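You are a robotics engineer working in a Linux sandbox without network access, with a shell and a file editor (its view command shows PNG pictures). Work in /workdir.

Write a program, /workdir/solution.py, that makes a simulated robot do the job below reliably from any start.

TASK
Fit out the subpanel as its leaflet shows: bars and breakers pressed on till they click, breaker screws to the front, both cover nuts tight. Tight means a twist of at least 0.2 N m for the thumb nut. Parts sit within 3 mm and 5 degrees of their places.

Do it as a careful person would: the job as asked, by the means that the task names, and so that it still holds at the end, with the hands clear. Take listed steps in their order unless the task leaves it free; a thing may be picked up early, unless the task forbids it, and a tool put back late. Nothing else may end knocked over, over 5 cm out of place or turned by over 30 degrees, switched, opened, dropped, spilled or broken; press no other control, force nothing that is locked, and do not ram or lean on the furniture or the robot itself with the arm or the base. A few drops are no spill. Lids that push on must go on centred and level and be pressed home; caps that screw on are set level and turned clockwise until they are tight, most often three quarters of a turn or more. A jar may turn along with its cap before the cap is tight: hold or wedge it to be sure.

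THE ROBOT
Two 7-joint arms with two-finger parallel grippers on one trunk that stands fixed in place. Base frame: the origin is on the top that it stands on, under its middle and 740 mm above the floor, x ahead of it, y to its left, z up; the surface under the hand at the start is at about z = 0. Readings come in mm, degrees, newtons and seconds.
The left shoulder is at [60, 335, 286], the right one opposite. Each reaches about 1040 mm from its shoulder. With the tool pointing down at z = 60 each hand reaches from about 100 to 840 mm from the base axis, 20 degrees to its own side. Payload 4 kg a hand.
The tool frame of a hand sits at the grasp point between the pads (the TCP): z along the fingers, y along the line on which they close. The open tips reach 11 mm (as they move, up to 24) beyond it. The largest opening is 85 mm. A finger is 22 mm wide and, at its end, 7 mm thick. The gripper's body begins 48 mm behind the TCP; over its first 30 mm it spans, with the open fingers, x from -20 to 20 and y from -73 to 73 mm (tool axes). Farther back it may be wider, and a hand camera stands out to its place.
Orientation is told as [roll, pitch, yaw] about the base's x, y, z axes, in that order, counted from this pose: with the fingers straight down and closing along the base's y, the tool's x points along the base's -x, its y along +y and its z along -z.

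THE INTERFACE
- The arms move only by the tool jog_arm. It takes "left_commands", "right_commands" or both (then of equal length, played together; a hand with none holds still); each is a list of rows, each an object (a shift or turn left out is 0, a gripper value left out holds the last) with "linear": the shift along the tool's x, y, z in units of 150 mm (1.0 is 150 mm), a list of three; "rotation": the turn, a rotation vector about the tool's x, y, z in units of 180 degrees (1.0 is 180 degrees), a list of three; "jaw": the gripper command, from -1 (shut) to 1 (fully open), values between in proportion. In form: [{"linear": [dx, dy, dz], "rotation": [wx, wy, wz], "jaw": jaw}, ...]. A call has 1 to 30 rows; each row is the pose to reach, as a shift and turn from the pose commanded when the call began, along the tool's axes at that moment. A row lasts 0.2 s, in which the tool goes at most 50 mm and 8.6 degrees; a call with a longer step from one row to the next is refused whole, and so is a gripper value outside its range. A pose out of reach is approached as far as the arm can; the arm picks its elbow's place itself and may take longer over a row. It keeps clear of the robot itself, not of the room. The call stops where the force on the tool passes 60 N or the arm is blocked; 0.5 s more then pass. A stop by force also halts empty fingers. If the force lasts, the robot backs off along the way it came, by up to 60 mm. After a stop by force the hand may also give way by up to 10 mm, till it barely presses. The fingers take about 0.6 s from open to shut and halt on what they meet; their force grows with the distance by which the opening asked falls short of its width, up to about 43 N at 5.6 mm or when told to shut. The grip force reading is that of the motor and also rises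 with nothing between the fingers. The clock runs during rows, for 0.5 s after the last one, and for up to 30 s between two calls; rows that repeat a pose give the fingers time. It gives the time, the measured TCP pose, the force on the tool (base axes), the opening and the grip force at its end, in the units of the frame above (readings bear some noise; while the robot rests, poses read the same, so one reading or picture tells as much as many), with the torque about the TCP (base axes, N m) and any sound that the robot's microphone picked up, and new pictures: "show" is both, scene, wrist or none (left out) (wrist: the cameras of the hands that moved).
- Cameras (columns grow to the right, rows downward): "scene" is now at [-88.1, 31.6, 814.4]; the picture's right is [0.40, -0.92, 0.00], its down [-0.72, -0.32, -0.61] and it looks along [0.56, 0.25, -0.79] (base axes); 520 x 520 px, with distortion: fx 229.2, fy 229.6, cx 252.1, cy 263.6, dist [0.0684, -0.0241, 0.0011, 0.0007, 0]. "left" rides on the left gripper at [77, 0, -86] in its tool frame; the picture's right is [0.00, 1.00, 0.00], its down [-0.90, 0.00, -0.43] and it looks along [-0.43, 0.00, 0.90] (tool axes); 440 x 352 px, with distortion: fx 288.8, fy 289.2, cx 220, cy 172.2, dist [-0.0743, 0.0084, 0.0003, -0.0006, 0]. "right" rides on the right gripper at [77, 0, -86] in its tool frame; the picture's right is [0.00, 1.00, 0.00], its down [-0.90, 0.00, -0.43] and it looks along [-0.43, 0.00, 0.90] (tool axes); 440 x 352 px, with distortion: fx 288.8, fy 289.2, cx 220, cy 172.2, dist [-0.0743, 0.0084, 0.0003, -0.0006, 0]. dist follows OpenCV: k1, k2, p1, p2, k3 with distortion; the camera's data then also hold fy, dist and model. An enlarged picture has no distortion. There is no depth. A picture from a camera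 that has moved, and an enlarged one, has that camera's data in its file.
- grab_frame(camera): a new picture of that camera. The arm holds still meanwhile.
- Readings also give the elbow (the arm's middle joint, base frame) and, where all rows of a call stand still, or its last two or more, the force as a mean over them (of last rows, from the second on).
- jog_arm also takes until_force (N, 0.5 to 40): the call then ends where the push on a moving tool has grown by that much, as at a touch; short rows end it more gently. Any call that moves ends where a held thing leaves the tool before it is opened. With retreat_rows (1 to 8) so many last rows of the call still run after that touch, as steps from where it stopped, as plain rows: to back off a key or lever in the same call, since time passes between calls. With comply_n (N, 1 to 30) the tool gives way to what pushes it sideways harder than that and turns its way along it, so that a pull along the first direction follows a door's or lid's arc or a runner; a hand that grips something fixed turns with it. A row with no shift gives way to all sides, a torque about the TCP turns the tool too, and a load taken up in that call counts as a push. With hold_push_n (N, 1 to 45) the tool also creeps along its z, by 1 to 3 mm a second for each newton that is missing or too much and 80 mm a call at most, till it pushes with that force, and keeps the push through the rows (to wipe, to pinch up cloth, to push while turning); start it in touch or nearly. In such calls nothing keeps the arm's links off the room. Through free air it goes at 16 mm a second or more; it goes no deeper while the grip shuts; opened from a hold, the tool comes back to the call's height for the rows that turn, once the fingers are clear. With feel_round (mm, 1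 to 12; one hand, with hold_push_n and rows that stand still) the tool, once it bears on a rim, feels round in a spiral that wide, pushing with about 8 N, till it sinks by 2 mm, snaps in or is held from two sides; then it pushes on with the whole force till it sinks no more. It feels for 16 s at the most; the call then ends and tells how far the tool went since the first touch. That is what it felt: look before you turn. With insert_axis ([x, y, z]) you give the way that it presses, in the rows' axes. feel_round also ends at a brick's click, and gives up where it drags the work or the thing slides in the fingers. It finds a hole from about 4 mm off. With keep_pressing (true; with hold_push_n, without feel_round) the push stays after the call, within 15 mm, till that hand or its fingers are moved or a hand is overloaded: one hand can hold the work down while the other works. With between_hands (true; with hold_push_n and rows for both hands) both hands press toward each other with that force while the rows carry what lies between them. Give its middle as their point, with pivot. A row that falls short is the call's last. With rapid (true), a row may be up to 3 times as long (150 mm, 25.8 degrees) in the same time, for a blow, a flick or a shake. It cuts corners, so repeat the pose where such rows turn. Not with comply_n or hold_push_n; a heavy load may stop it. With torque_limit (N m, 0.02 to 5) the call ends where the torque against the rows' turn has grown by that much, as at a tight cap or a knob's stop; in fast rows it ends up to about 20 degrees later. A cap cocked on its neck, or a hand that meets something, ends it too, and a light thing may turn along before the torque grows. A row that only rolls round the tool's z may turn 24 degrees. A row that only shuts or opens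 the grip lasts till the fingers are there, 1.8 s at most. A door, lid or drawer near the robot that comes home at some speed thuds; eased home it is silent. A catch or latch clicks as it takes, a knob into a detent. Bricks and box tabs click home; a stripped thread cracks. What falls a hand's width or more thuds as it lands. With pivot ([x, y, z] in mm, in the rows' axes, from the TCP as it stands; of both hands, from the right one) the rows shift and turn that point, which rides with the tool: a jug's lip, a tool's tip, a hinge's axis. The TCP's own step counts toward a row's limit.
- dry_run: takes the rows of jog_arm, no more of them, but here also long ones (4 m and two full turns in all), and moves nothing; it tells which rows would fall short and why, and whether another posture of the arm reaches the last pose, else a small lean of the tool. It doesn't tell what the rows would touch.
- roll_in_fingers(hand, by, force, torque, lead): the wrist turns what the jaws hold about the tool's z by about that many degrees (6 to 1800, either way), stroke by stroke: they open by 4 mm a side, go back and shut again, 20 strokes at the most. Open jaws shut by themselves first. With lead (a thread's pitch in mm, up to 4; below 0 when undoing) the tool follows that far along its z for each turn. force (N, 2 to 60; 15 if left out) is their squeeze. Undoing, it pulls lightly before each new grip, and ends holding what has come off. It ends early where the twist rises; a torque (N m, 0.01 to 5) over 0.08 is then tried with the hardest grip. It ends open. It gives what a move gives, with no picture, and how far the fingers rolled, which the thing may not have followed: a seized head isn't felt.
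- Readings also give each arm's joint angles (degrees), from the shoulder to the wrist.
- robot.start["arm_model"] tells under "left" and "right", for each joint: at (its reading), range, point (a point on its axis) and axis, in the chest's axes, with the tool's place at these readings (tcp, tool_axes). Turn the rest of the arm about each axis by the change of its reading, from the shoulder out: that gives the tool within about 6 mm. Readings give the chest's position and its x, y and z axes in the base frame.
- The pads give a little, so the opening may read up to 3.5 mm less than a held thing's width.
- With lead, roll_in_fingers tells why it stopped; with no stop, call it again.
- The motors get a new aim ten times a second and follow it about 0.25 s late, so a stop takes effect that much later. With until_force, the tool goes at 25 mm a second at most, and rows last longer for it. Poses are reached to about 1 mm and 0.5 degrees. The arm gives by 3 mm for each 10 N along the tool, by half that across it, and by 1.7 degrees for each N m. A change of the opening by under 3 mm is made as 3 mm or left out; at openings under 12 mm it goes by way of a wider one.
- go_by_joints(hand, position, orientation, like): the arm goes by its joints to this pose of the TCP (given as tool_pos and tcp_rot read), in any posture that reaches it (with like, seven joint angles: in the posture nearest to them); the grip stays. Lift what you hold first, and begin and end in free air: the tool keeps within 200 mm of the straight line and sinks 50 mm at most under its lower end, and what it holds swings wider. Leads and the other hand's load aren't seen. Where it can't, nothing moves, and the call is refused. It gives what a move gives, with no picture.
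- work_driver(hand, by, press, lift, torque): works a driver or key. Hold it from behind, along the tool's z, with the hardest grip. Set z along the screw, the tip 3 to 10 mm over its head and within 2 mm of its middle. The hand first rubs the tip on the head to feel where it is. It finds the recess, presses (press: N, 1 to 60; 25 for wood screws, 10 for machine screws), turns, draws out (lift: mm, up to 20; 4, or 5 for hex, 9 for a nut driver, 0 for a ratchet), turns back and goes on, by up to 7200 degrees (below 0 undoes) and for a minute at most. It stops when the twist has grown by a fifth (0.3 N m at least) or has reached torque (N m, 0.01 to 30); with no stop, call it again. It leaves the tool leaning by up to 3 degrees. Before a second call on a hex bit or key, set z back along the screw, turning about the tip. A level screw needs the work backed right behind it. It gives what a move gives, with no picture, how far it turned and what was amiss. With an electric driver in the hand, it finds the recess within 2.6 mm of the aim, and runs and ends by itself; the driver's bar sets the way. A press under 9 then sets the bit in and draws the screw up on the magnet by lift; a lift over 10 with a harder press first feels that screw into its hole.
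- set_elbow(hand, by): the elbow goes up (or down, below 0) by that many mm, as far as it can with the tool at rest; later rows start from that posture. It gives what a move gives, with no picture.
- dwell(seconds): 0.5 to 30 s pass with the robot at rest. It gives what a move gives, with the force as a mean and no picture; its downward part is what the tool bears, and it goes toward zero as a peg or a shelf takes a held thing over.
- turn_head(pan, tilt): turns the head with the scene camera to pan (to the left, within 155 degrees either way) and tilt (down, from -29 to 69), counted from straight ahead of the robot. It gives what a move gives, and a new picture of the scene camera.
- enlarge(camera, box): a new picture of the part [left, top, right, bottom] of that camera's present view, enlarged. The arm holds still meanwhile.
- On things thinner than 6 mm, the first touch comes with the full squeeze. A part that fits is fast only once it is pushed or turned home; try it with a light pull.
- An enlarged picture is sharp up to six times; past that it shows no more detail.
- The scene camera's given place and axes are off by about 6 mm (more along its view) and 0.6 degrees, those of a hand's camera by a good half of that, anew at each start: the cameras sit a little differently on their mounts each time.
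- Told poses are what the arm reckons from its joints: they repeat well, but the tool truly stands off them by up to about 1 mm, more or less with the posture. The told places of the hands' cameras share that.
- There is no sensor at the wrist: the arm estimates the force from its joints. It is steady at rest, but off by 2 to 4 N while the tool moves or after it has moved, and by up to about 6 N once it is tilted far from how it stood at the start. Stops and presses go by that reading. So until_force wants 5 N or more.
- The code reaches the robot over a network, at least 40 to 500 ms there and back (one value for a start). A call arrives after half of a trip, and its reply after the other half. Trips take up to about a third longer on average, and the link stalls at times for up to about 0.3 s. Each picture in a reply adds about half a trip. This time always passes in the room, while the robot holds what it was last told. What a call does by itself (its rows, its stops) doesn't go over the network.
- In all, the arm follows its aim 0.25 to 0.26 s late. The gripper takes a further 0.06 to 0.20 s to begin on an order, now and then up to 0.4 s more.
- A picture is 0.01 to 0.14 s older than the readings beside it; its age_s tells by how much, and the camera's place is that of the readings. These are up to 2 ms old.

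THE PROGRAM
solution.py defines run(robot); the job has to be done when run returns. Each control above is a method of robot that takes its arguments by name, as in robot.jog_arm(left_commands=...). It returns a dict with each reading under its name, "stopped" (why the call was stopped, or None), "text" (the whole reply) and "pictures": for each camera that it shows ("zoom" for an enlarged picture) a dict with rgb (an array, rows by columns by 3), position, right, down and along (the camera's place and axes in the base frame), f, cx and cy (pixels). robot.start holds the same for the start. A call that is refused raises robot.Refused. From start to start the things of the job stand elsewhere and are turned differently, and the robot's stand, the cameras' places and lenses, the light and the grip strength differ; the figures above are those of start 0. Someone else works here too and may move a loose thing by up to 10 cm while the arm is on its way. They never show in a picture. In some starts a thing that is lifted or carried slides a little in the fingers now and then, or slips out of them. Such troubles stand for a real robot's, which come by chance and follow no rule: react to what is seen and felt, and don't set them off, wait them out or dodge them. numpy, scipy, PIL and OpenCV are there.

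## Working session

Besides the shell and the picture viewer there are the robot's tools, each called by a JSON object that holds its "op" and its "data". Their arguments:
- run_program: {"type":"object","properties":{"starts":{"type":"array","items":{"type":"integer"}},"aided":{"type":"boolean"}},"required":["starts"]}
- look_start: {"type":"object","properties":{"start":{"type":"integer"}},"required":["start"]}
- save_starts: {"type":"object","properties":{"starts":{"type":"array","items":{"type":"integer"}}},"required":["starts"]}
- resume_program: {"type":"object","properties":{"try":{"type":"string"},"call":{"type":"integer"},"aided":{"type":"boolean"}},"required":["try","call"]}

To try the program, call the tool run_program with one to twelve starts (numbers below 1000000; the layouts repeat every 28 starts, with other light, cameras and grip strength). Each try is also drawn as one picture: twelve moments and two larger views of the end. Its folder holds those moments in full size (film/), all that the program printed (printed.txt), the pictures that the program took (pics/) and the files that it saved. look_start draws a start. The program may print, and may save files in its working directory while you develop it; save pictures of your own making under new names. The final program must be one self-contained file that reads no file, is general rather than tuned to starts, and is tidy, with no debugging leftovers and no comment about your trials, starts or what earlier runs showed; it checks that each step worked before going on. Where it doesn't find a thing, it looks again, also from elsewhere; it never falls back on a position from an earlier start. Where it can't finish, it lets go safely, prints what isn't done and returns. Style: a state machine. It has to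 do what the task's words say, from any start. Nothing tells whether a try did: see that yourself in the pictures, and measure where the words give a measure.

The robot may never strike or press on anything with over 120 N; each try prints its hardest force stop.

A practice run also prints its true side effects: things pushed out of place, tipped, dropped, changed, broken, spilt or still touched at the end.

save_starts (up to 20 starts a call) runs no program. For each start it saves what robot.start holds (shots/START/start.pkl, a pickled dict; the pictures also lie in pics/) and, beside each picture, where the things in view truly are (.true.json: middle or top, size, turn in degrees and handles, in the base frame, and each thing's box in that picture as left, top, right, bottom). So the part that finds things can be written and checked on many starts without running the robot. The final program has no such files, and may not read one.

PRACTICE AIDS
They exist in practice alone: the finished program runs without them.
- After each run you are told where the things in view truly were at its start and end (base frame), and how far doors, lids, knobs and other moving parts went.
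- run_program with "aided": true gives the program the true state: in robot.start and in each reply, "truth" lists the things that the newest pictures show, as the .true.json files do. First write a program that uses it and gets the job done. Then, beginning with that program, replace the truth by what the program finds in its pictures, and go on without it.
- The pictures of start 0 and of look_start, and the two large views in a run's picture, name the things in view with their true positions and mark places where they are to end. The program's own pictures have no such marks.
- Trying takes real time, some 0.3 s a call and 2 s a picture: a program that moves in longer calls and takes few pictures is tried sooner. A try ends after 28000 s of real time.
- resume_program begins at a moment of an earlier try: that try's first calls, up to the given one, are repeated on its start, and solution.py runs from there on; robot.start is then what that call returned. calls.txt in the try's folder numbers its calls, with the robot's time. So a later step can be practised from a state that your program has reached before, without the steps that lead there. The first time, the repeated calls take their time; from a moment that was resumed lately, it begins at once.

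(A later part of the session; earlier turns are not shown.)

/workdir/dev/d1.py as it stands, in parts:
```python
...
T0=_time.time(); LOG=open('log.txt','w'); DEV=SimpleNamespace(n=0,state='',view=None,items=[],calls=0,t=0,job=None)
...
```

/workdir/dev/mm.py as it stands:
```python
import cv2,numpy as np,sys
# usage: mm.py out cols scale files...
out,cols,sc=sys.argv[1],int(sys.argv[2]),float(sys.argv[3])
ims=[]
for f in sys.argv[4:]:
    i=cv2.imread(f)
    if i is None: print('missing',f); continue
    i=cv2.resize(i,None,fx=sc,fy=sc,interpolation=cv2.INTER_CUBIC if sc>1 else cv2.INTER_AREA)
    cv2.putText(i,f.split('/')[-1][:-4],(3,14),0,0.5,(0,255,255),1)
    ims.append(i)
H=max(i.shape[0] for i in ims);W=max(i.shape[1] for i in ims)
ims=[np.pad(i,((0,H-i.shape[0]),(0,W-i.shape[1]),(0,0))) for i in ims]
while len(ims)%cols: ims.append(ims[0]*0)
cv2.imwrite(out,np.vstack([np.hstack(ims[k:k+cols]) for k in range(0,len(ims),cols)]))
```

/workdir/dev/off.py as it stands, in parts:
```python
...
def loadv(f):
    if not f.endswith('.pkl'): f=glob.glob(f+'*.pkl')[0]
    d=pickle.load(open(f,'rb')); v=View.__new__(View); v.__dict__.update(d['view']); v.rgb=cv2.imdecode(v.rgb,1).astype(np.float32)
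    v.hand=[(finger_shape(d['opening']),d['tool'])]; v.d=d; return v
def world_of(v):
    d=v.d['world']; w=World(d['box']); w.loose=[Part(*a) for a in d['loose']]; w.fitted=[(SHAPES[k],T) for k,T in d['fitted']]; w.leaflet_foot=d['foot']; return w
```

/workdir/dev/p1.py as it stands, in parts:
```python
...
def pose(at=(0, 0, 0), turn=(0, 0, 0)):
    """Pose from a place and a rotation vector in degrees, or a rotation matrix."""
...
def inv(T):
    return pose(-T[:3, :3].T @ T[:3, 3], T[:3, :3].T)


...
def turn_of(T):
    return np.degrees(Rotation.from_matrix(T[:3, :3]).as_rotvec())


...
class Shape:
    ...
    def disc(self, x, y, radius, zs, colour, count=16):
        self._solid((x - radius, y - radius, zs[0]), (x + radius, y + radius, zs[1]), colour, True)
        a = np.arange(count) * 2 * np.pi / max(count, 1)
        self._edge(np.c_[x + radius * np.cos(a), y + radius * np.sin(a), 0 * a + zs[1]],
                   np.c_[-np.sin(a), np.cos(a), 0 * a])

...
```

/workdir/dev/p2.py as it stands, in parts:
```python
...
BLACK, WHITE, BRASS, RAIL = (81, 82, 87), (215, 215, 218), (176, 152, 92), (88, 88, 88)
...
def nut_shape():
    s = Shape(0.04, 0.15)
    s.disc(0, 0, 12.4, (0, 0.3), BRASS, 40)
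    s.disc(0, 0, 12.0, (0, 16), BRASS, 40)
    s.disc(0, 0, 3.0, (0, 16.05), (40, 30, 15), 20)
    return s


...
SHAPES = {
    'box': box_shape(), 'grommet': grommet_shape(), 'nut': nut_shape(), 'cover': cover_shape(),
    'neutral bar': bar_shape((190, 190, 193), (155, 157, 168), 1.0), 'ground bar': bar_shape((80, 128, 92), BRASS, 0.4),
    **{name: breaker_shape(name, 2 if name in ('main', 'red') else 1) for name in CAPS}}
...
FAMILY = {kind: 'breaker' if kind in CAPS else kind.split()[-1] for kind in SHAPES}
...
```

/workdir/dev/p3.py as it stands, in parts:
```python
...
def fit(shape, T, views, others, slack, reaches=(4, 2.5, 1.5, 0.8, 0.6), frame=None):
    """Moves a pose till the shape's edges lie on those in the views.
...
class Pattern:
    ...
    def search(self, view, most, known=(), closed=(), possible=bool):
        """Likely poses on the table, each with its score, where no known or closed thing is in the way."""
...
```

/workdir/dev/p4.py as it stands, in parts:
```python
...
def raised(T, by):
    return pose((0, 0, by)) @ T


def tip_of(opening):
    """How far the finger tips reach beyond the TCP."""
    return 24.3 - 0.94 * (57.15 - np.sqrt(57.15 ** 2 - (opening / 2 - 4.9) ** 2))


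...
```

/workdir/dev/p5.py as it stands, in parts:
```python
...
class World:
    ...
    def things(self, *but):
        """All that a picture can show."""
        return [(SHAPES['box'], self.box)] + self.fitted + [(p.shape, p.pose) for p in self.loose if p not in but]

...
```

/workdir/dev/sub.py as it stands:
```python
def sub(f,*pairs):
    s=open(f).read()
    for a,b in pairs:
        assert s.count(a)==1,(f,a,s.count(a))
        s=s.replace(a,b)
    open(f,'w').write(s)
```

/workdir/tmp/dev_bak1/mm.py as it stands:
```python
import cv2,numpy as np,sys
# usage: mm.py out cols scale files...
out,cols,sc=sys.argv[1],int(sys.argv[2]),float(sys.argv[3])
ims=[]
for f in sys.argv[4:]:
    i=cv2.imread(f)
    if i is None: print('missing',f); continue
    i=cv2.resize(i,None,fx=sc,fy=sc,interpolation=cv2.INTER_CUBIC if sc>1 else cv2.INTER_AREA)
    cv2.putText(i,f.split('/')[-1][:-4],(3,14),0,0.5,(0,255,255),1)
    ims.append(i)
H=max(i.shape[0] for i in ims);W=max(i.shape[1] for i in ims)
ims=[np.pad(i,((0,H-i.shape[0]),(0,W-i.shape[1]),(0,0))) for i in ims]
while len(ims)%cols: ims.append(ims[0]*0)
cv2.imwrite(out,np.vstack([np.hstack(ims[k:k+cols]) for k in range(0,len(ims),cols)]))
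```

View /workdir/tmp/m.png

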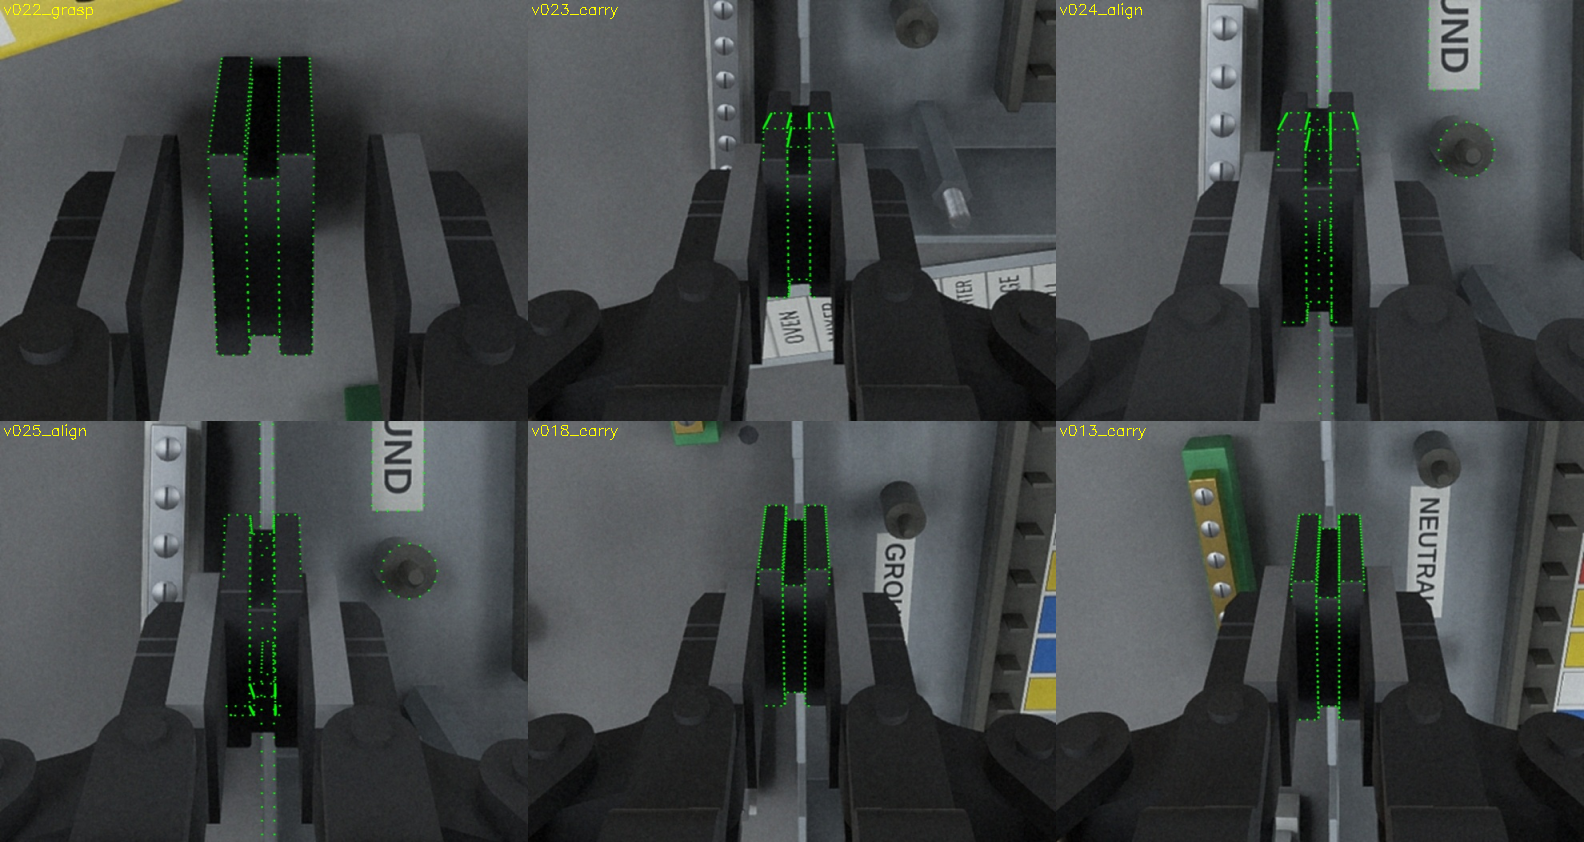

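```bash
cd /workdir/runs; python ../dev/mm.py /workdir/tmp/m.png 3 0.8 019_start3/v057*.jpg 019_start3/v058*.jpg 019_start4/v055*.jpg 019_start4/v056*.jpg 019_start4/v114*.jpg 019_start4/v115*.jpg 019_start3/v069*.jpg 019_start3/v070*.jpg 019_start4/v079*.jpg; sed -n '/^choose \[white #10/,/^choose \[blue/p' 019_start3/log.txt | cut -c1-200 | sed -n '8,30p;52,75p'; sed -n '/look v055/,/look v058/p' 019_start4/log.txt | cut -c1-200
```

```text
choose [white #10] t=483 effort=1
     plan fit white [921.3 362.2  -0.2] yaw 4 w 44/58 spin 4 lean [  2.1 -29.5] to [560.4 192.7]
grasp [white #10] t=483 effort=2
   262 t=485 jog_2 p=[909.6 362.4 119.8] s=4 l=[  2. -30.] e=[0.2 1.1 0.4] F=[-2.4 -2.6  0. ] w=57.9 g=0.1  
   263 t=486 jog_2T p=[909.3 360.6 119.7] s=4 l=[  2. -30.] e=[0.2 0.1 0.7] F=[-2.4 -1.8  0. ] w=57.9 g=0.0  
   264 t=489 jog_12T p=[909.2 361.   67.2] s=4 l=[  2. -30.] e=[0.1 0.5 0.1] F=[-2.1 -2.   1.3] w=57.9 g=0.0  
   look v057_grasp f=570 call 265
     measure white score 0.87 sight 0.81 moved [-0.2 -0.2 -0.1][-0.   0.3  0.1]
   266 t=491 jog_2 p=[909.2 361.   67.5] s=4 l=[  2. -30.] e=[0.1 0.5 0.4] F=[-2.2 -2.1  1.3] w=44.0 g=43.4  
carry [white #10] t=491 effort=2
   267 t=493 jog_3 p=[909.2 360.7  69.3] s=4 l=[  2. -30.] e=[0.1 0.2 0.2] F=[-1.9 -2.4 -0.3] w=44.0 g=43.4  
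   268 t=495 jog_6 p=[909.1 360.2 160.9] s=4 l=[  2. -30.] e=[ 0.  -0.3  0.2] F=[-1.5 -1.3 -1.2] w=44.0 g=43.4  
   269 t=498 jog_13 p=[547.7 193.2 160.6] s=0 l=[ -0. -31.] e=[0.  0.4 0.2] F=[-1.6 -1.   0.1] w=44.0 g=44.1  
   look v058_carry f=431 call 270
     held white change [-8.1 -0.6  0. ][ 0.   8.4 -0.3] scores [0.73, 0.78, 0.25, 0.29, 0.32, 0.53, 0.83, 0.5, 0.45, 0.44, 0.3] sight 0.69
align [white #10] t=498 effort=2
  TROUBLE the white sits badly in the fingers
recover [white #10] t=498 effort=5
set_down [white #10] t=498 effort=5
   271 t=502 jog_8 p=[733.7 348.9 159.3] s=-0 l=[ -0. -39.] e=[ 1.  -1.3  0.3] F=[-2.5 -1.9  0.6] w=44.0 g=42.9  
   272 t=508 jog_26T p=[733.8 349.   71.4] s=-0 l=[ -0. -39.] e=[0. 0. 0.] F=[-1.8 -2.8  0.4] w=44.0 g=43.3 TOUCH 
  TROUBLE the white met something on its way down
recover [white #10] t=508 effort=8
   284 t=548 jog_26T p=[571.4 367.8  71.4] s=0 l=[  0. -39.] e=[0. 0. 0.] F=[-1.7 -2.2  2.1] w=44.0 g=43.6 TOUCH 
  TROUBLE the white met something on its way down
recover [white #10] t=548 effort=20
   285 t=550 jog_6 p=[570.6 367.8 159.6] s=0 l=[  0. -39.] e=[-0.8  0.   0.6] F=[-2.  -2.1  0. ] w=44.0 g=43.2  
set_down [white #10] t=550 effort=20
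   286 t=553 jog_11 p=[519.8 376.5 159. ] s=45 l=[ 27. -27.] e=[-0.8  0.5 -0. ] F=[-0.6 -1.7  0.7] w=44.0 g=43.6  
   287 t=559 jog_26T p=[520.1 376.4  71.1] s=45 l=[ 27. -27.] e=[0. 0. 0.] F=[-3.6 -3.3  3.4] w=44.0 g=43.0 TOUCH 
  TROUBLE the white met something on its way down
recover [white #10] t=559 effort=23
   288 t=561 jog_6 p=[519.3 375.2 158.7] s=45 l=[ 27. -27.] e=[-0.8 -1.2 -0.3] F=[-3.  -2.2  1.6] w=44.0 g=43.5  
set_down [white #10] t=561 effort=23
   289 t=567 jog_27 p=[549.4 345.9 159.3] s=-90 l=[-39.  -0.] e=[-0.  -0.3  0.4] F=[-1.  -1.5 -2.4] w=44.0 g=43.7  
   290 t=573 jog_26T p=[549.8 345.9  71.2] s=-90 l=[-39.  -0.] e=[0. 0. 0.] F=[-1.4 -2.8 -1.5] w=44.0 g=42.9 TOUCH 
  TROUBLE the white met something on its way down
recover [white #10] t=573 effort=26
   291 t=575 jog_6 p=[549.1 346.1 158.7] s=-90 l=[-39.  -0.] e=[-0.7  0.2 -0.3] F=[-1.5 -1.4 -3.1] w=44.0 g=42.9  
set_down [white #10] t=575 effort=26
   292 t=578 jog_11 p=[700.3  90.2 159.7] s=-45 l=[-28. -28.] e=[-0.7 -0.   0.7] F=[-1.5 -1.2 -2. ] w=44.0 g=43.3  
   293 t=584 jog_26T p=[700.7  89.7  71. ] s=-45 l=[-28. -28.] e=[0. 0. 0.] F=[-1.8 -2.  -0.8] w=44.0 g=43.0 TOUCH 
   294 t=585 jog_2 p=[700.5  90.7  71.2] s=-45 l=[-28. -28.] e=[-0.2  1.   0.2] F=[-0.8 -2.5 -0.9] w=44.0 g=42.6  
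   295 t=586 jog_2 p=[700.5  90.7  71.2] s=-45 l=[-28. -28.] e=[-0.2  1.   0.2] F=[-1.  -2.3 -1.2] w=56.0 g=0.1  
choose [white #10] t=586 effort=26
     plan fit white [710.8  79.6   0.2] yaw -45 w 44/58 spin -45 lean [-3.7 -3.5] to [560.4 192.7]
inspect [white #10] t=586 effort=27
   look v055_grasp f=507 call 260
     measure yellow score 0.91 sight 0.85 moved [ 0.5  0.4 -0.1][ 0.  -0.4  0.5]
   261 t=437 jog_2 p=[830.6 110.4  67.4] s=3 l=[  1. -25.] e=[-0.  -0.7  0.2] F=[-1.6 -2.3  0.6] w=44.2 g=43.9  
carry [yellow #9] t=437 effort=2
   262 t=438 jog_3 p=[830.1 110.8  69.6] s=3 l=[  1. -25.] e=[-0.5 -0.3  0.4] F=[-1.4 -2.4 -0.6] w=44.2 g=43.2  
   263 t=440 jog_6 p=[829.9 110.6 161. ] s=3 l=[  1. -25.] e=[-0.7 -0.5  0. ] F=[-0.6 -2.3 -0.7] w=44.2 g=43.4  
   264 t=443 jog_9 p=[566.5 193.4 161.2] s=-1 l=[ -1. -25.] e=[-0.8  0.3  0.3] F=[-1.2  0.4 -0.9] w=44.2 g=44.3  
   look v056_carry f=380 call 265
     held yellow change [-13.2   0.2  -0.4][ 0.3 13.3  0.1] scores [0.73, 0.73, 0.47, 0.3, 0.39, 0.67, 0.79, 0.57, 0.88, 0.43, 0.35] sight 0.75
align [yellow #9] t=443 effort=2
  TROUBLE the yellow sits badly in the fingers
recover [yellow #9] t=443 effort=5
set_down [yellow #9] t=443 effort=5
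   266 t=447 jog_11 p=[683.1  70.9 159.8] s=44 l=[ 26. -28.] e=[ 0.8 -0.  -0.2] F=[-1.1 -1.3 -0.4] w=44.2 g=43.7  
   267 t=453 jog_26T p=[683.7  70.8  65.5] s=44 l=[ 26. -28.] e=[ 1.4 -0.1  2.5] F=[-3.5 -0.5  3.3] w=44.2 g=43.8  
   268 t=454 jog_2 p=[684.5  70.5  65.6] s=44 l=[ 26. -28.] e=[ 0.8 -0.3  0.1] F=[-2.2 -1.4  1.5] w=44.2 g=44.2  
   269 t=455 jog_2 p=[684.6  70.7  65.8] s=44 l=[ 27. -28.] e=[ 0.9 -0.1  0.3] F=[-2.5 -1.3  0.7] w=56.0 g=0.0  
choose [yellow #9] t=455 effort=5
     plan fit yellow [691.5  80.5   0.1] yaw 45 w 44/58 spin 45 lean [0. 0.] to [578.  193.4]
inspect [yellow #9] t=455 effort=6
   270 t=456 jog_4 p=[684.6  70.5 119.5] s=44 l=[ 27. -28.] e=[ 0.9 -0.3  0.6] F=[-1.4  0.8  0.8] w=56.0 g=0.1  
   271 t=458 jog_6 p=[689.1  77.4 117.6] s=45 l=[ 0. -0.] e=[ 0.4 -0.2  0.5] F=[ 2.  -1.4  0.2] w=85.1 g=0.0  
   look v057_inspect f=267 call 272
     confirm yellow [691.5  80.5] -> yellow score 0.21 sight 1.00 moved [ 0.9 -3.1 -0. ][0.  0.  0.1] False REMOVED
     take_in v057_inspect 0.8s fallen=False new ['yellow [704.  89.  -0.] 45 up1.0 s0.85'] gone ['yellow [691.  80.   0.] 45 up1.0 s0.21'] missing {}
choose [yellow #9] t=458 effort=6
     plan fit yellow [704.3  88.9  -0.2] yaw 45 w 44/58 spin 45 lean [ 0.1 -0. ] to [578.  193.4]
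inspect [yellow #9] t=458 effort=7
   273 t=460 jog_2 p=[698.4  82.9 116.7] s=45 l=[ 0. -0.] e=[-0.2 -0.3 -0.5] F=[-1.  -0.2 -0.5] w=85.1 g=0.0  
   look v058_inspect f=267 call 274
```

View /workdir/tmp/m.png

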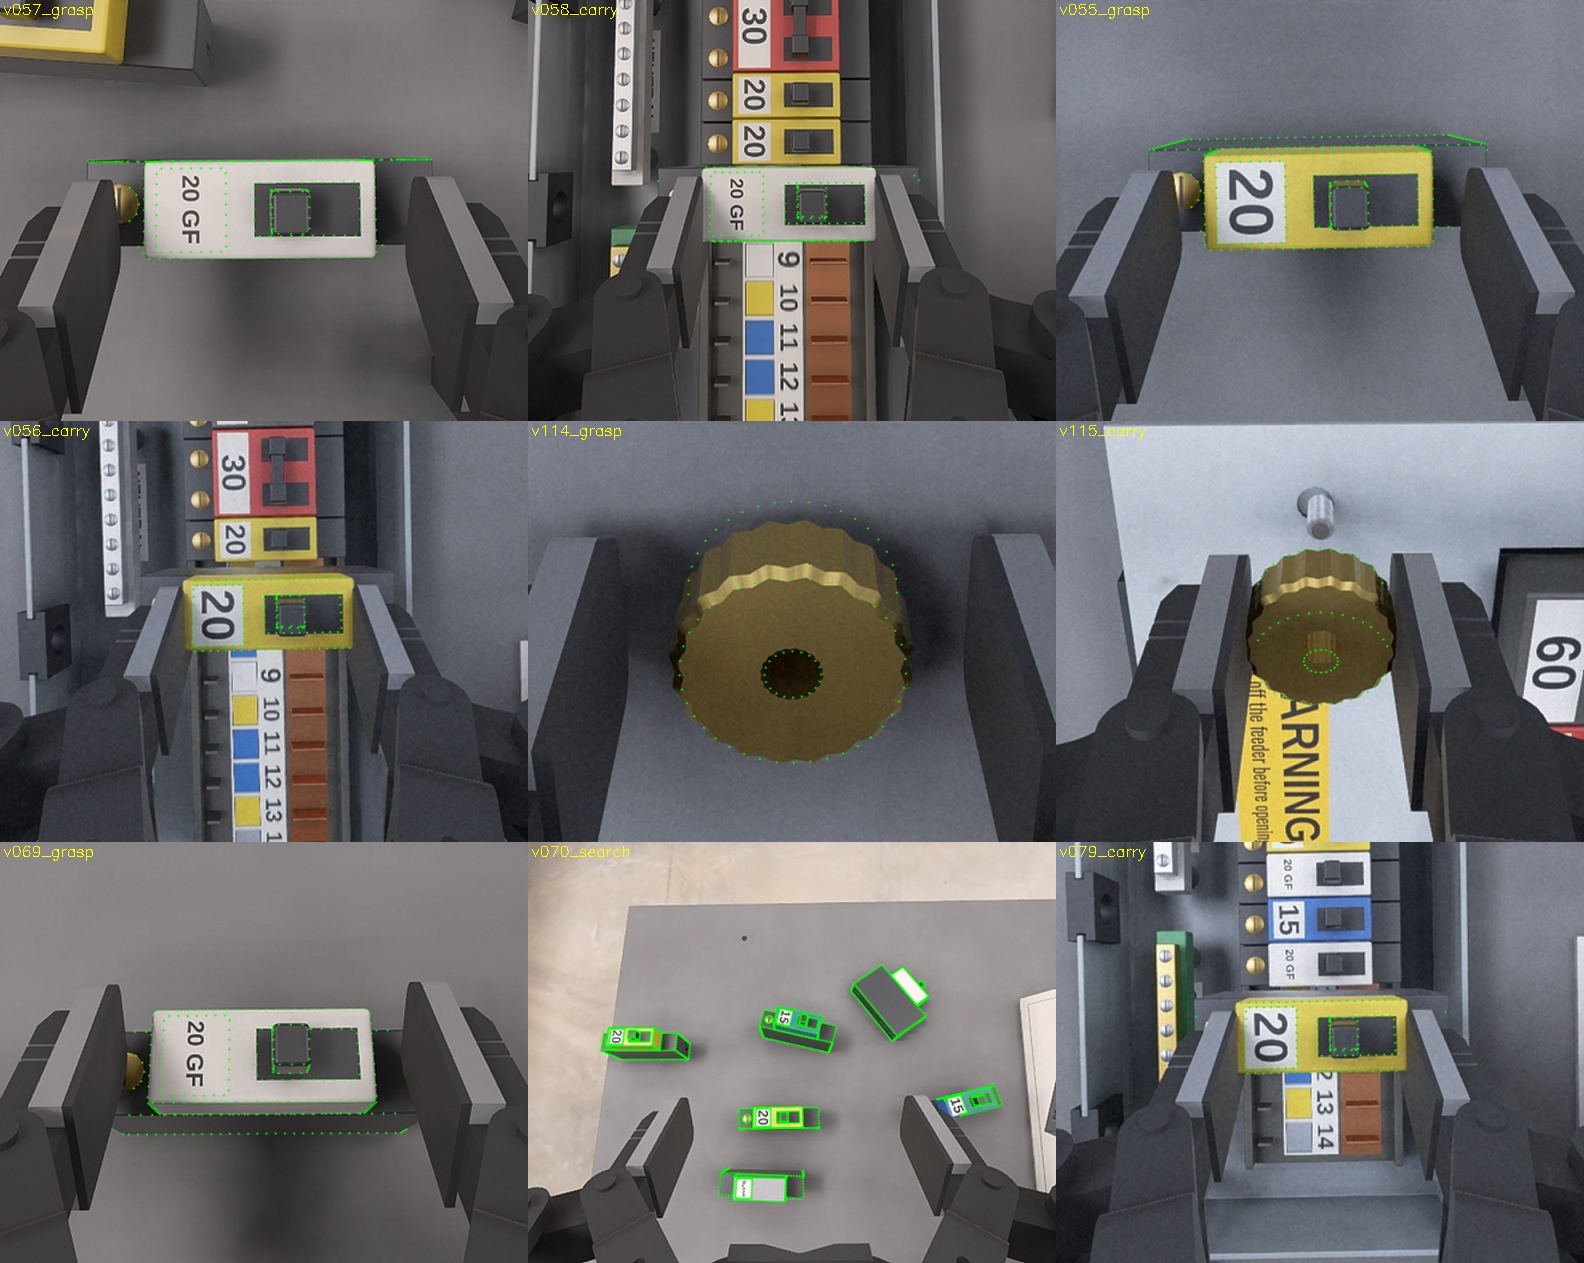

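```bash
cd /workdir/runs; cat > ../dev/ins.py <<'E'
import sys,re
# ins.py rundir... : one line per insertion
for d in sys.argv[1:]:
    print('==',d); cur=None
    for l in open(d+'/log.txt'):
        if l.startswith('insert'): cur=[l.split(']')[0][8:]]; F=0; n=0; snap=''
        elif cur is not None:
            if l.strip().startswith('start'): cur.append(l.strip()[6:].split(']')[0]+']')
            elif l.strip().startswith('end'): print(*cur,'->',l.strip()[4:],f'Fmax {F:.0f} calls {n}',snap); cur=None
            elif 'F=[' in l: n+=1; F=max(F,float(re.search(r'F=\[([^\]]*)\]',l).group(1).split()[2])); snap+='snap' if 'heard' in l else ''
            elif 'TROUBLE' in l: print(*cur,l.strip()); cur=None
E
python ../dev/ins.py 019_start0 019_start3 019_start4; sed -n '/look v069/,/look v070/p' 019_start3/log.txt | cut -c1-220; grep -n -B1 -A12 "grasp \[neutral bar" 019_start3/log.txt | cut -c1-200 | head -40;  sed -n '/^choose \[blank/,/^choose \[cover/p' 019_start0/log.txt | cut -c1-200 | grep -E "plan|held|^[a-z]" | head -40
```

```text
== 019_start0
grommet #1 [ 0.3  0.4 31.1] -> [-0.2  0.1  0.3][0.1 0.4 0. ] Fmax 20 calls 2 
grommet #2 [ 0.   0.  31.3] -> [ 0.3  0.3 -0.1][0.1 0.2 0.2] Fmax 18 calls 2 
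grommet #3 [ 0.4 -0.8 31.5] -> [0.3 0.3 0.6][ 0.4  0.2 -0.2] Fmax 21 calls 2 
neutral bar #4 [-0.1 -0.8 11.8] -> [-0.5  0.1  2. ][ 0.5 -0.2  0. ] Fmax 27 calls 3 snap
ground bar #5 [ 0.1  0.  11.6] -> [-0.3 -0.6  1.9][-0.8 -0.   0.1] Fmax 34 calls 3 snap
main #6 [-0.2  0.1 12.2] -> [ 0.4 -0.6  0.5][-0.3  0.   0.1] Fmax 24 calls 3 snap
red #7 [-0.  -0.3 11.8] -> [ 0.6 -0.3 -0.6][-0.  -0.3  0. ] Fmax 25 calls 3 snap
yellow #8 [-0.2  0.3 12.7] -> [ 0.5  0.  -0.4][-0.  -0.4  0.1] Fmax 17 calls 2 snap
yellow #9 [-0.3  0.1 12.2] -> [ 1.4 -0.5  0.9][-0.1 -0.8  0.1] Fmax 30 calls 3 snap
white #10 [-0.3  0.2 12.3] -> [1.5 1.  1. ][-0.  -0.9 -0.1] Fmax 25 calls 4 snap
blue #11 [-0.1  0.2 12.7] -> [ 0.8 -0.4  1.2][-0.2 -0.1  0.2] Fmax 30 calls 3 snap
white #12 [-0.4 -0.2 12. ] -> [-0.3 -0.1 -0.2][-0.2  0.3 -0.1] Fmax 29 calls 3 snap
yellow #13 [-0.1 -0.2 12.5] -> [ 0.3 -0.4  0.2][-0.1  0.4 -0.1] Fmax 15 calls 2 snap
blue #14 [-0.3 -0.3 12.5] -> [0.8 0.2 0.2][ 0.3 -0.1 -0.1] Fmax 33 calls 3 snap
blue #15 [ 0.3  0.2 12.3] -> [ 0.6 -0.6  1.2][-0.5  0.3  0.4] Fmax 35 calls 3 snap
yellow #16 [-0.4  0.3 12.8] -> [ 0.2 -0.4  0.7][-0.   0.1  0.2] Fmax 22 calls 3 snap
blank #17 [ 0.3 -0.1 11.8] -> [ 0.5  0.  14.4][-0.3 -0.3  0.3] Fmax 26 calls 4 snapsnap
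blank #17 [-0.   0.5 12.5] -> [ 0.2 -0.   0.4][-0.  -0.4  0.1] Fmax 24 calls 2 snap
== 019_start3
grommet #1 [ 0.3  0.8 30.9] -> [-0.1 -0.3  0.4][-0.1 -0.4 -0.3] Fmax 13 calls 3 
grommet #2 [ 0.6  0.3 31.1] -> [ 0.2 -0.1  0.5][0.5 0.2 0. ] Fmax 17 calls 2 
grommet #3 [ 0.3 -0.2 30.8] -> [0.3 0.6 0.7][-0.1 -0.2 -0.1] Fmax 21 calls 2 
neutral bar #4 [ 0.1 -0.2 12.2] -> [-0.6 -0.2  1.4][-0.6  0.2  0. ] Fmax 26 calls 3 snap
ground bar #5 [ 0.1 -0.2 12.9] -> [0.  0.6 2. ][ 0.8 -0.1 -0.2] Fmax 16 calls 2 snap
main #6 [-0.1  0.5 13.1] -> [ 0.  -0.2 -0.5][ 0.1 -0.1  0. ] Fmax 28 calls 3 snap
red #7 [-0.2 -0.4 12.3] -> [ 0.6 -0.  -0.6][ 0.2 -0.8 -0. ] Fmax 39 calls 4 snap
yellow #8 [-0.1 -0.2 12.7] -> [-0.3 -0.3 -0.5][0.1 0.2 0. ] Fmax 15 calls 2 snap
yellow #9 [-0.1  0.2 11.8] -> [ 0.1 -0.3 -0.7][ 0.2 -0.1 -0.1] Fmax 27 calls 3 snap
white #10 [-0.5 -0.6 11.9] -> [ 0.2 -0.1 -0.5][ 0.3 -0.2 -0.2] Fmax 30 calls 3 snap
blue #11 [-0.3 -0.3 12. ] -> [ 0.3 -0.3 -0. ][ 0.2  0.1 -0.1] Fmax 29 calls 3 snap
== 019_start4
grommet #1 [ 0.3 -0.2 31.8] -> [0.3 0.1 0.4][ 0.1  0.2 -0.3] Fmax 20 calls 2 
grommet #2 [ 0.4  0.2 31.5] -> [-0.8 -0.5 33.1][ 0.1  0.3 -0.5] Fmax 19 calls 6 
grommet #2 [ 0.3 -0.1 31.1] -> [-0.3 -0.   0.6][ 0.  -0.4 -0.1] Fmax 16 calls 2 
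grommet #3 [ 0.1 -0.1 30.7] -> [0.2 0.2 0.6][-0.1  0.3  0.1] Fmax 27 calls 2 
neutral bar #4 [ 0.3  0.1 11.3] -> [-0.2 -0.3  1.1][-0.4  0.2  0.2] Fmax 28 calls 3 snap
ground bar #5 [-0.8 -0.1 11.3] -> [0.3 0.5 1.9][ 0.9 -0.1 -0.2] Fmax 34 calls 3 snap
main #6 [-0.3  0.2 12.4] -> [ 0.7 -0.3  0.3][-0.  -0.1  0.2] Fmax 28 calls 3 snap
red #7 [-0.2  0.2 11.7] -> [ 0.9  0.2 -0.4][ 0.4 -1.   0.1] Fmax 39 calls 4 snap
yellow #8 [ 0.3  0.1 12.9] -> [ 0.2 -0.4 -0.5][-0.1 -0.  -0.3] Fmax 18 calls 2 snap
yellow #9 [-0.3 -0.3 12.6] -> [ 0.  -0.1 -0.1][ 0.1  0.1 -0.2] Fmax 28 calls 3 snap
white #10 [-0.3  0.3 12.6] -> [ 1.3  0.1 -0.1][-0.  -0.7 -0. ] Fmax 29 calls 3 snap
blue #11 [-0.1  0.  12.6] -> [ 0.1 -0.3 -0.1][0.  0.1 0. ] Fmax 31 calls 3 snap
white #12 [-0.4 -0.1 12. ] -> [-0.3 -0.2  0.1][ 0.2  0.6 -0.2] Fmax 29 calls 3 snap
yellow #13 [-0.2  0.2 12. ] -> [-0.3 -0.2 -0.2][ 0.1  0.4 -0. ] Fmax 16 calls 2 snap
blue #14 [-0.1  0.  12.4] -> [ 1.9  0.5 14.4][-0.1 -0.5  0. ] Fmax 19 calls 5 
blue #14 [-0.1  0.8 12.4] -> [0.6 0.1 0.4][ 0.1 -0.9  0.2] Fmax 15 calls 2 snap
blue #15 [ 0.1  0.  12.1] -> [ 0.7 -0.4  0.4][ 0.  -0.1  0.2] Fmax 32 calls 3 snap
yellow #16 [-0.4  0.  12.5] -> [-0.3 -0.1 -0.2][ 0.   0.4 -0.2] Fmax 32 calls 3 snap
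blank #17 [ 0.   0.1 12.4] -> [ 0.2  0.2 -1.1][ 0.2 -0.4  0.1] Fmax 41 calls 3 snap
cover #18 [ 0.3  0.4 19.1] -> [ 1.   0.7 -0. ][-0.  -0.   0.3] Fmax 0 calls 1 
   look v069_grasp f=550 call 346
     measure white score 0.87 sight 0.82 moved [ 0.4  0.1 -0.1][0. 0. 0.]
   347 t=673 jog_2 p=[965.5 123.6  66. ] s=-15 l=[-13. -48.] e=[ 0.  -0.2  0.6] F=[-2.9 -1.7  2.6] w=44.0 g=44.2  
carry [white #12] t=673 effort=2
   348 t=674 jog_3 p=[965.3 123.6  68.1] s=-15 l=[-13. -48.] e=[-0.2 -0.2  0.7] F=[-2.4 -1.6  1. ] w=44.0 g=43.7  
   349 t=676 jog_6 p=[965.7 123.9 159.1] s=-15 l=[-13. -48.] e=[0. 0. 0.] F=[-2.7 -0.4  0.7] w=12.0 g=2.5 stopped in row 6 (left hand): the held thing left the tool; the commanded pose is now the measured one 
  TROUBLE stopped in row 6 (left hand): the held thing left the tool; the commanded pose is now the measured one
recover [white #12] t=676 effort=5
search [white #12] t=676 effort=5
   350 t=678 jog_7 p=[869.3 259.8 224. ] s=-0 l=[  0. -40.] e=[-0.4  0.2  0.3] F=[-3.4 -1.6  2.5] w=84.8 g=0.0  
   351 t=680 dwel p=[869.3 259.9 224. ] s=-0 l=[  0. -40.] e=[-0.4  0.3  0.3] F=[-3.2 -1.7  2.6] w=84.8 g=0.0  
   look v070_search f=267 call 352
196-     plan fit neutral bar [462.3 344.9   0. ] yaw 19 w 15/23 spin 19 lean [-6.4 19. ] to [616.  267.7]
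197:grasp [neutral bar #4] t=211 effort=2
198-   111 t=214 jog_2 p=[475.8 349.6 119.4] s=19 l=[-6. 19.] e=[-0.   0.1 -0.1] F=[-1.9 -1.9 -0.4] w=23.7 g=0.0  
199-   112 t=218 jog_20T p=[476.1 349.6  41.9] s=19 l=[-6. 19.] e=[0. 0. 0.] F=[-0.9 -3.2  1.1] w=23.7 g=0.1 TOUCH 
200-  TROUBLE the fingers met something on the way to the neutral bar
201-recover [neutral bar #4] t=218 effort=5
202-   113 t=220 jog_5 p=[475.9 350.1 120.2] s=19 l=[-6. 19.] e=[-0.2  0.5  0.5] F=[-1.7 -2.4 -1. ] w=23.7 g=0.0  
203-search [neutral bar #4] t=220 effort=5
204-choose [neutral bar #4] t=220 effort=5
205-     plan fit neutral bar [462.3 344.9   0. ] yaw 19 w 15/23 spin 19 lean [-6.4 19. ] to [616.  267.7]
206-inspect [neutral bar #4] t=220 effort=6
207-   114 t=222 jog_2 p=[476.  349.8 119.9] s=19 l=[-6. 19.] e=[0.2 0.3 0.4] F=[-1.6 -2.6 -0.7] w=85.1 g=0.0  
208-   look v027_inspect f=339 call 115
209-     confirm neutral bar [462.3 344.9] -> neutral bar score 0.18 sight 1.00 moved [-0.5  6.5 -0. ][ 0.  -0.  -3.9] False REMOVED
--
225-     plan fit neutral bar [513.1 387.2   0. ] yaw 14 w 15/29 spin 14 lean [0. 0.] to [616.  267.7]
226:grasp [neutral bar #4] t=232 effort=8
227-   121 t=235 jog_2 p=[513.1 387.5 116.9] s=14 l=[ 0. -0.] e=[-0.   0.3 -0.2] F=[-1.  -1.9  1.3] w=29.6 g=0.0  
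228-   122 t=240 jog_20T p=[513.5 387.1  26.4] s=14 l=[ 0. -0.] e=[ 0.4 -0.1 -0.6] F=[-1.6 -2.1  1.6] w=29.6 g=0.0  
229-   look v030_grasp f=372 call 123
230-     measure neutral bar score 0.57 sight 1.00 moved [0.2 0.1 0. ][-0.  0.  0.]
231-   124 t=242 jog_2 p=[513.6 387.3  26.6] s=14 l=[ 0. -0.] e=[ 0.5  0.1 -0.4] F=[-1.4 -2.6  1.5] w=14.7 g=44.2  
232-carry [neutral bar #4] t=242 effort=8
233-   125 t=244 jog_3 p=[513.1 387.3  28.7] s=14 l=[ 0. -0.] e=[-0.   0.1 -0.3] F=[-1.  -2.7 -0.8] w=14.7 g=43.7  
234-   126 t=246 jog_6 p=[513.  387.5 119.6] s=14 l=[-0.  0.] e=[-0.1  0.3  0.1] F=[-0.6 -1.8 -0.4] w=14.7 g=43.6  
235-   127 t=248 jog_6 p=[615.4 267.  118.9] s=-0 l=[-0. -0.] e=[-0.7 -0.5 -0.5] F=[-1.1 -2.1 -0.7] w=14.7 g=43.6  
236-   look v031_carry f=328 call 128
237-     held neutral bar change [ 0.3 -0.3  1. ][-1.  -0.3  0.1] scores [0.36, 0.29, 0.32, 0.2, 0.16, 0.22, 0.25, 0.2, 0.26, 0.28, 0.23] sight 0.94
238-align [neutral bar #4] t=248 effort=8
choose [blank #17] t=868 effort=0
     plan fit blank [847.8 285.4  -0.5] yaw -6 w 44/58 spin -6 lean [ -2.2 -19.6] to [425.1 192.6]
inspect [blank #17] t=868 effort=1
choose [blank #17] t=874 effort=1
     plan fit blank [848.  286.   -0.5] yaw -7 w 44/58 spin -7 lean [ -2.3 -19.6] to [425.1 192.6]
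grasp [blank #17] t=874 effort=2
carry [blank #17] t=883 effort=2
     held blank change [-0.7 -0.7 -4.4][-0.1  0.5  0.6] scores [0.75, 0.75, 0.48, 0.49, 0.47, 0.56, 0.64, 0.42, 0.55, 0.39, 0.37] sight 0.77
align [blank #17] t=890 effort=2
     held blank change [ 0.2 -0.   0.1][-0.1  0.1 -0.2] scores [0.82] sight 0.78
insert [blank #17] t=902 effort=2
align [blank #17] t=909 effort=2
     held blank change [-0.8  0.4 -2.7][ 0.3  1.1 -0. ] scores [0.88, 0.88, 0.52, 0.4, 0.58, 0.88, 0.69, 0.26, 0.74, 0.37, 0.39] sight 0.75
insert [blank #17] t=912 effort=2
release [blank #17] t=916 effort=2
choose [cover #18] t=920 effort=0
```

```bash
cd /workdir/runs; ls 019_start0/*.jpg | sed -n '96,101p'; grep -B1 "held neutral" 019_start4/log.txt 019_start0/log.txt | grep look; grep -B1 "held blank" 019_start4/log.txt 019_start0/log.txt | grep look;  python ../dev/mm.py /workdir/tmp/m.png 3 0.8 019_start0/v097*.jpg 019_start0/v098*.jpg 019_start0/v099*.jpg 019_start0/v100*.jpg $(grep -B1 "held neutral" 019_start4/log.txt | grep look | awk '{print "019_start4/"$2".jpg"}') $(grep -B1 "held blank" 019_start4/log.txt | grep look | awk '{print "019_start4/"$2".jpg"}')
```

```text
019_start0/v096_inspect.jpg
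019_start0/v097_grasp.jpg
019_start0/v098_carry.jpg
019_start0/v099_align.jpg
019_start0/v100_align.jpg
019_start4/log.txt-   look v030_carry f=314 call 123
019_start4/log.txt-   look v033_carry f=300 call 138
019_start4/log.txt-   look v034_align f=272 call 141
019_start0/log.txt-   look v031_carry f=317 call 127
019_start0/log.txt-   look v032_align f=291 call 130
019_start4/log.txt-   look v106_carry f=402 call 528
019_start4/log.txt-   look v107_align f=375 call 531
019_start0/log.txt-   look v098_carry f=433 call 488
019_start0/log.txt-   look v099_align f=421 call 492
019_start0/log.txt-   look v100_align f=423 call 502
```

View /workdir/tmp/m.png

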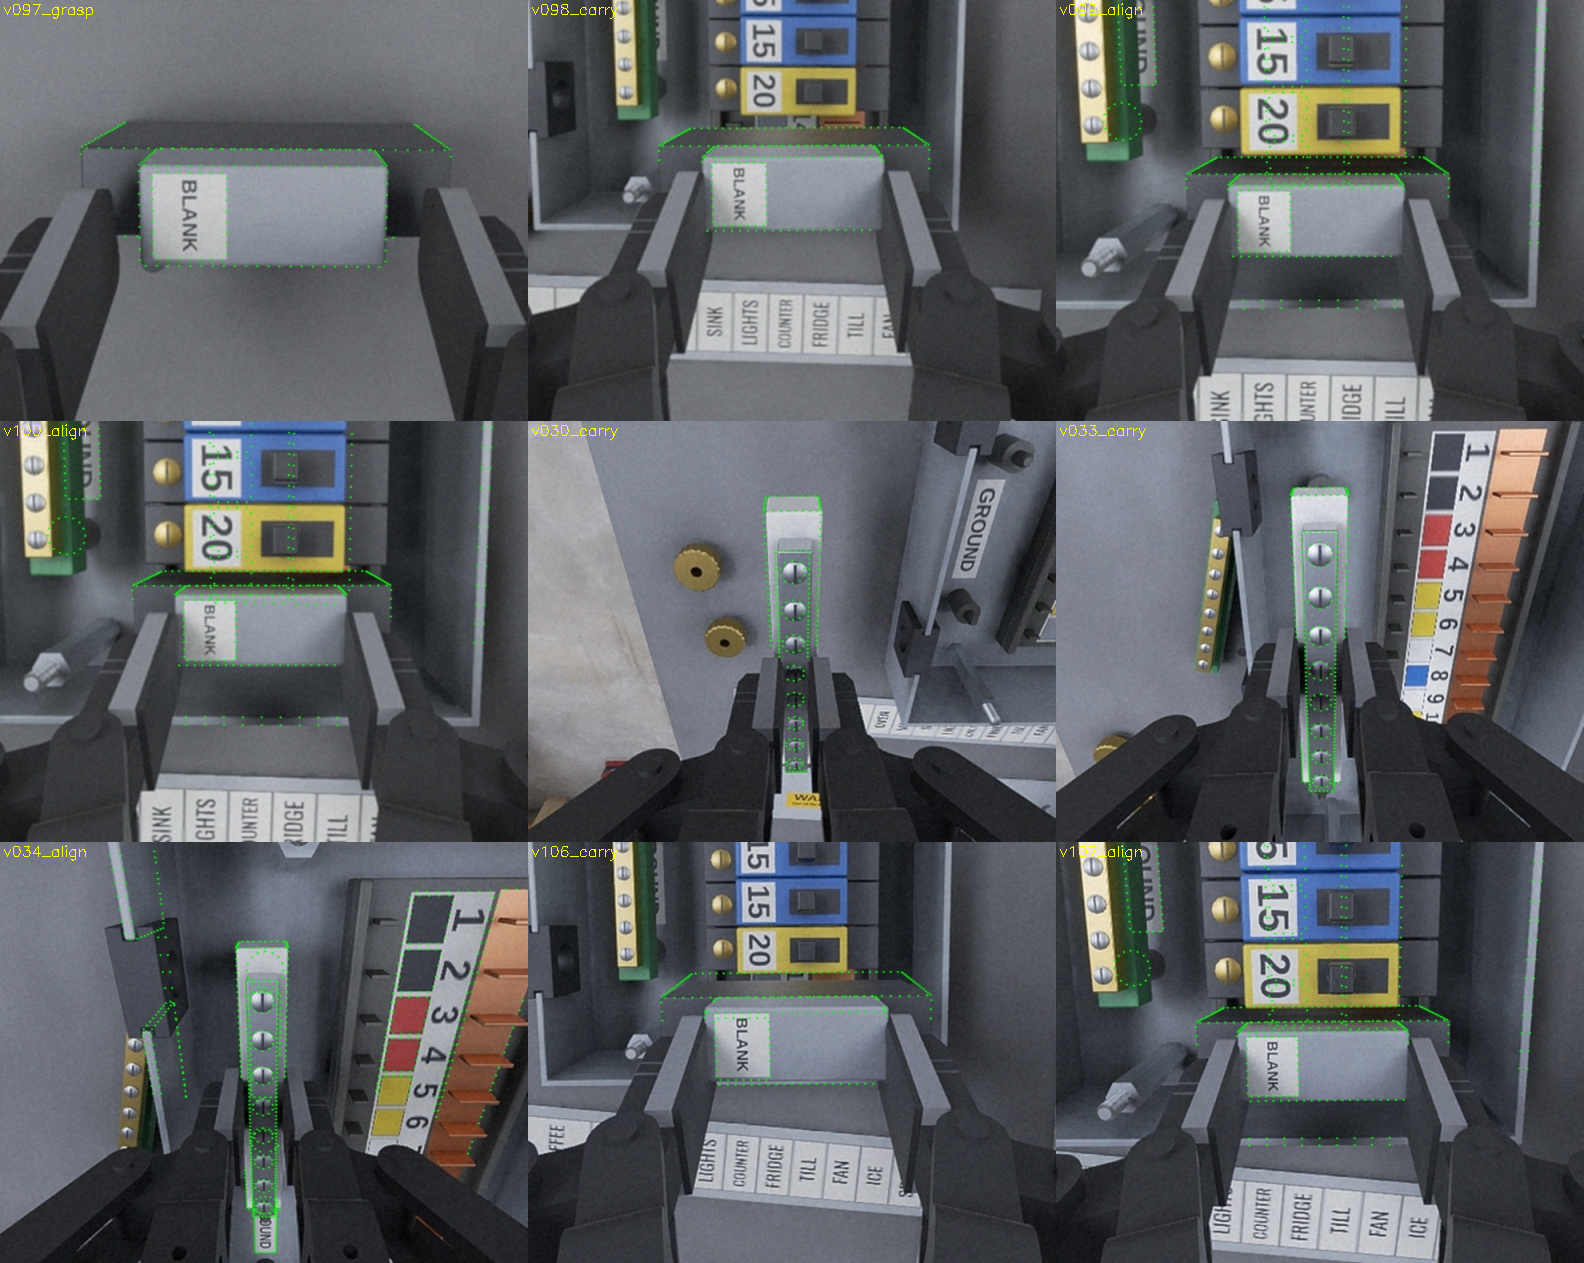

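```bash
cd /workdir/dev; python - <<'E'
from sub import sub
sub('p2.py',("""    s.disc(0, 0, 12.4, (0, 0.3), BRASS, 40)
    s.disc(0, 0, 12.0, (0, 16), BRASS, 40)
""","""    s.disc(0, 0, 6, (0, 5), BRASS, 0)
    s.disc(0, 0, 12.6, (4.6, 4.9), BRASS, 40)
    s.disc(0, 0, 12.1, (4.6, 16), BRASS, 40)
"""))
E
cat > t18.py <<'E'
from off import *
for f in sorted(sum((glob.glob(f'../runs/{a}/v*_carry.pkl') for a in sys.argv[1:]),[])):
    v=loadv(f); d=v.d; kind=d['move']['part'][0]; w=world_of(v); T0=d['tool']@d['held']; pads=d['tool']@pose((0,0,tip_of(d['move']['width'])-7))
    turn=1.5 if FAMILY[kind] in('bar','cover') else 0.25; out=[]
    for dz in (0,4,8,12):
        T,sup=fit(SHAPES[kind],raised(T0,-dz),[v],w.things(),(3,1.5,3,0.6,turn,0.6 if kind!='nut' else .1),(3,2,1.2,.8,.6),pads); D=inv(T0)@T
        out.append(f'{sup:.2f} {D[0,3]:4.1f} {D[1,3]:4.1f} {D[2,3]:5.1f} {np.abs(turn_of(D)).max():3.1f}')
    s=[float(o[:4]) for o in out]; b=int(np.argmax(np.array(s)+[.04,0,0,0]))
    if b or max(s)<.6 or abs(float(out[0].split()[3]))>1.5 or kind=='nut': print(f[12:24],f'{kind:8.8s}',b,' | '.join(out))
E
python t18.py 019_start0 019_start1 019_start3 019_start4; python t15.py s 0 2 6 11 | grep nut
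```

```text
start0/v031_ neutral  0 0.46 -0.5  0.3   0.3 0.6 | 0.39 -0.8  0.1  -1.2 2.1 | 0.30 -4.4 -0.2  -4.0 1.7 | 0.24 -4.0 -0.4  -5.4 1.9
start0/v051_ yellow   3 0.78 -0.1 -2.5   0.6 0.3 | 0.78 -0.1 -2.4   0.1 0.3 | 0.78 -0.2 -2.3  -0.6 0.3 | 0.83 -0.2 -2.2  -1.5 0.3
start0/v055_ white    0 0.61  0.1  0.0   2.2 0.1 | 0.62  0.1  0.4   0.9 0.1 | 0.57  0.1  0.7  -0.3 0.1 | 0.53  0.1  1.0  -1.2 0.2
start0/v077_ blue     2 0.84  0.2 -1.1  -0.3 0.3 | 0.89  0.2 -1.1  -0.7 0.3 | 0.94  0.3 -1.0  -2.2 0.4 | 0.77  0.6 -0.8  -4.6 0.3
start0/v098_ blank    0 0.81 -0.6 -0.7  -4.5 0.6 | 0.85 -0.5 -0.8  -4.1 0.6 | 0.83 -0.7 -0.5  -5.3 0.5 | 0.79 -1.0  0.0  -7.6 0.5
start1/v018_ grommet  0 1.00 -0.0 -0.8  -4.1 0.1 | 1.00 -0.2 -0.8  -4.4 0.2 | 1.00 -0.5 -0.8  -5.0 0.1 | 0.98 -0.8 -0.8  -5.7 0.1
start3/v031_ neutral  0 0.57  0.2 -0.1   1.0 0.3 | 0.41 -0.6  0.2  -3.7 0.7 | 0.46  2.2  0.1  -2.0 0.3 | 0.33  2.3  0.4  -6.9 2.2
start3/v050_ yellow   0 0.83 -1.2 -0.3  -9.5 0.5 | 0.84 -1.2 -0.3  -9.6 0.4 | 0.84 -1.3 -0.3  -9.7 0.4 | 0.84 -1.3 -0.3  -9.9 0.4
start3/v058_ white    0 0.79  0.1  0.8   2.0 0.2 | 0.74  0.1  1.0   1.1 0.2 | 0.76  0.1  1.4  -0.2 0.2 | 0.81  0.1 -0.7  -1.2 0.2
start4/v030_ neutral  0 0.52  0.2 -0.5   1.0 0.1 | 0.47 -0.8 -0.2  -2.9 0.6 | 0.34  3.3 -0.0  -4.7 1.8 | 0.28  1.8  0.2  -7.5 0.6
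start4/v033_ neutral  0 0.57  0.2 -0.1   1.3 0.2 | 0.49  0.2  0.1  -2.2 1.4 | 0.40  2.1  0.3  -3.4 1.7 | 0.35  2.2  0.5  -6.7 3.0
start4/v115_ nut      0 0.57 -1.0  0.1  -1.5 0.0 | 0.57 -1.5  0.1  -2.2 0.0 | 0.23  0.5  0.1  -8.4 0.0 | 0.10  1.2 -0.7 -12.7 0.0
start4/v118_ nut      0 0.57 -0.0  0.3  -1.2 0.0 | 0.57 -0.8  0.3  -2.1 0.0 | 0.57 -1.2  0.3  -2.7 0.0 | 0.06  1.4  0.1 -12.8 0.0
start4/v121_ nut      0 0.54 -1.2  0.1  -1.2 0.0 | 0.54 -1.9  0.1  -2.1 0.0 | 0.09  0.1  0.0  -8.0 0.0 | 0.08  0.7  0.2 -12.4 0.0
start4/v124_ nut      0 0.54 -0.8  0.2  -1.1 0.0 | 0.57 -1.6  0.2  -2.1 0.0 | 0.19 -0.1 -1.5  -8.5 0.0 | 0.10  1.0 -0.8 -12.6 0.0
start4/v127_ nut      0 0.57 -1.3  0.2  -1.1 0.0 | 0.54 -1.8  0.2  -1.8 0.0 | 0.15  0.0 -0.0  -8.0 0.0 | 0.10  0.8 -0.6 -12.4 0.0
start4/v130_ nut      0 0.52 -1.5  0.1  -1.8 0.0 | 0.54 -2.0  0.1  -2.4 0.0 | 0.09  0.2 -0.0  -8.1 0.0 | 0.10  0.9 -0.7 -12.5 0.0
nut          34 [0.78 0.83] [(0.76, 0, '8', ''), (0.76, 0, 's2', ''), (0.77, 0, '23', '')] []
```

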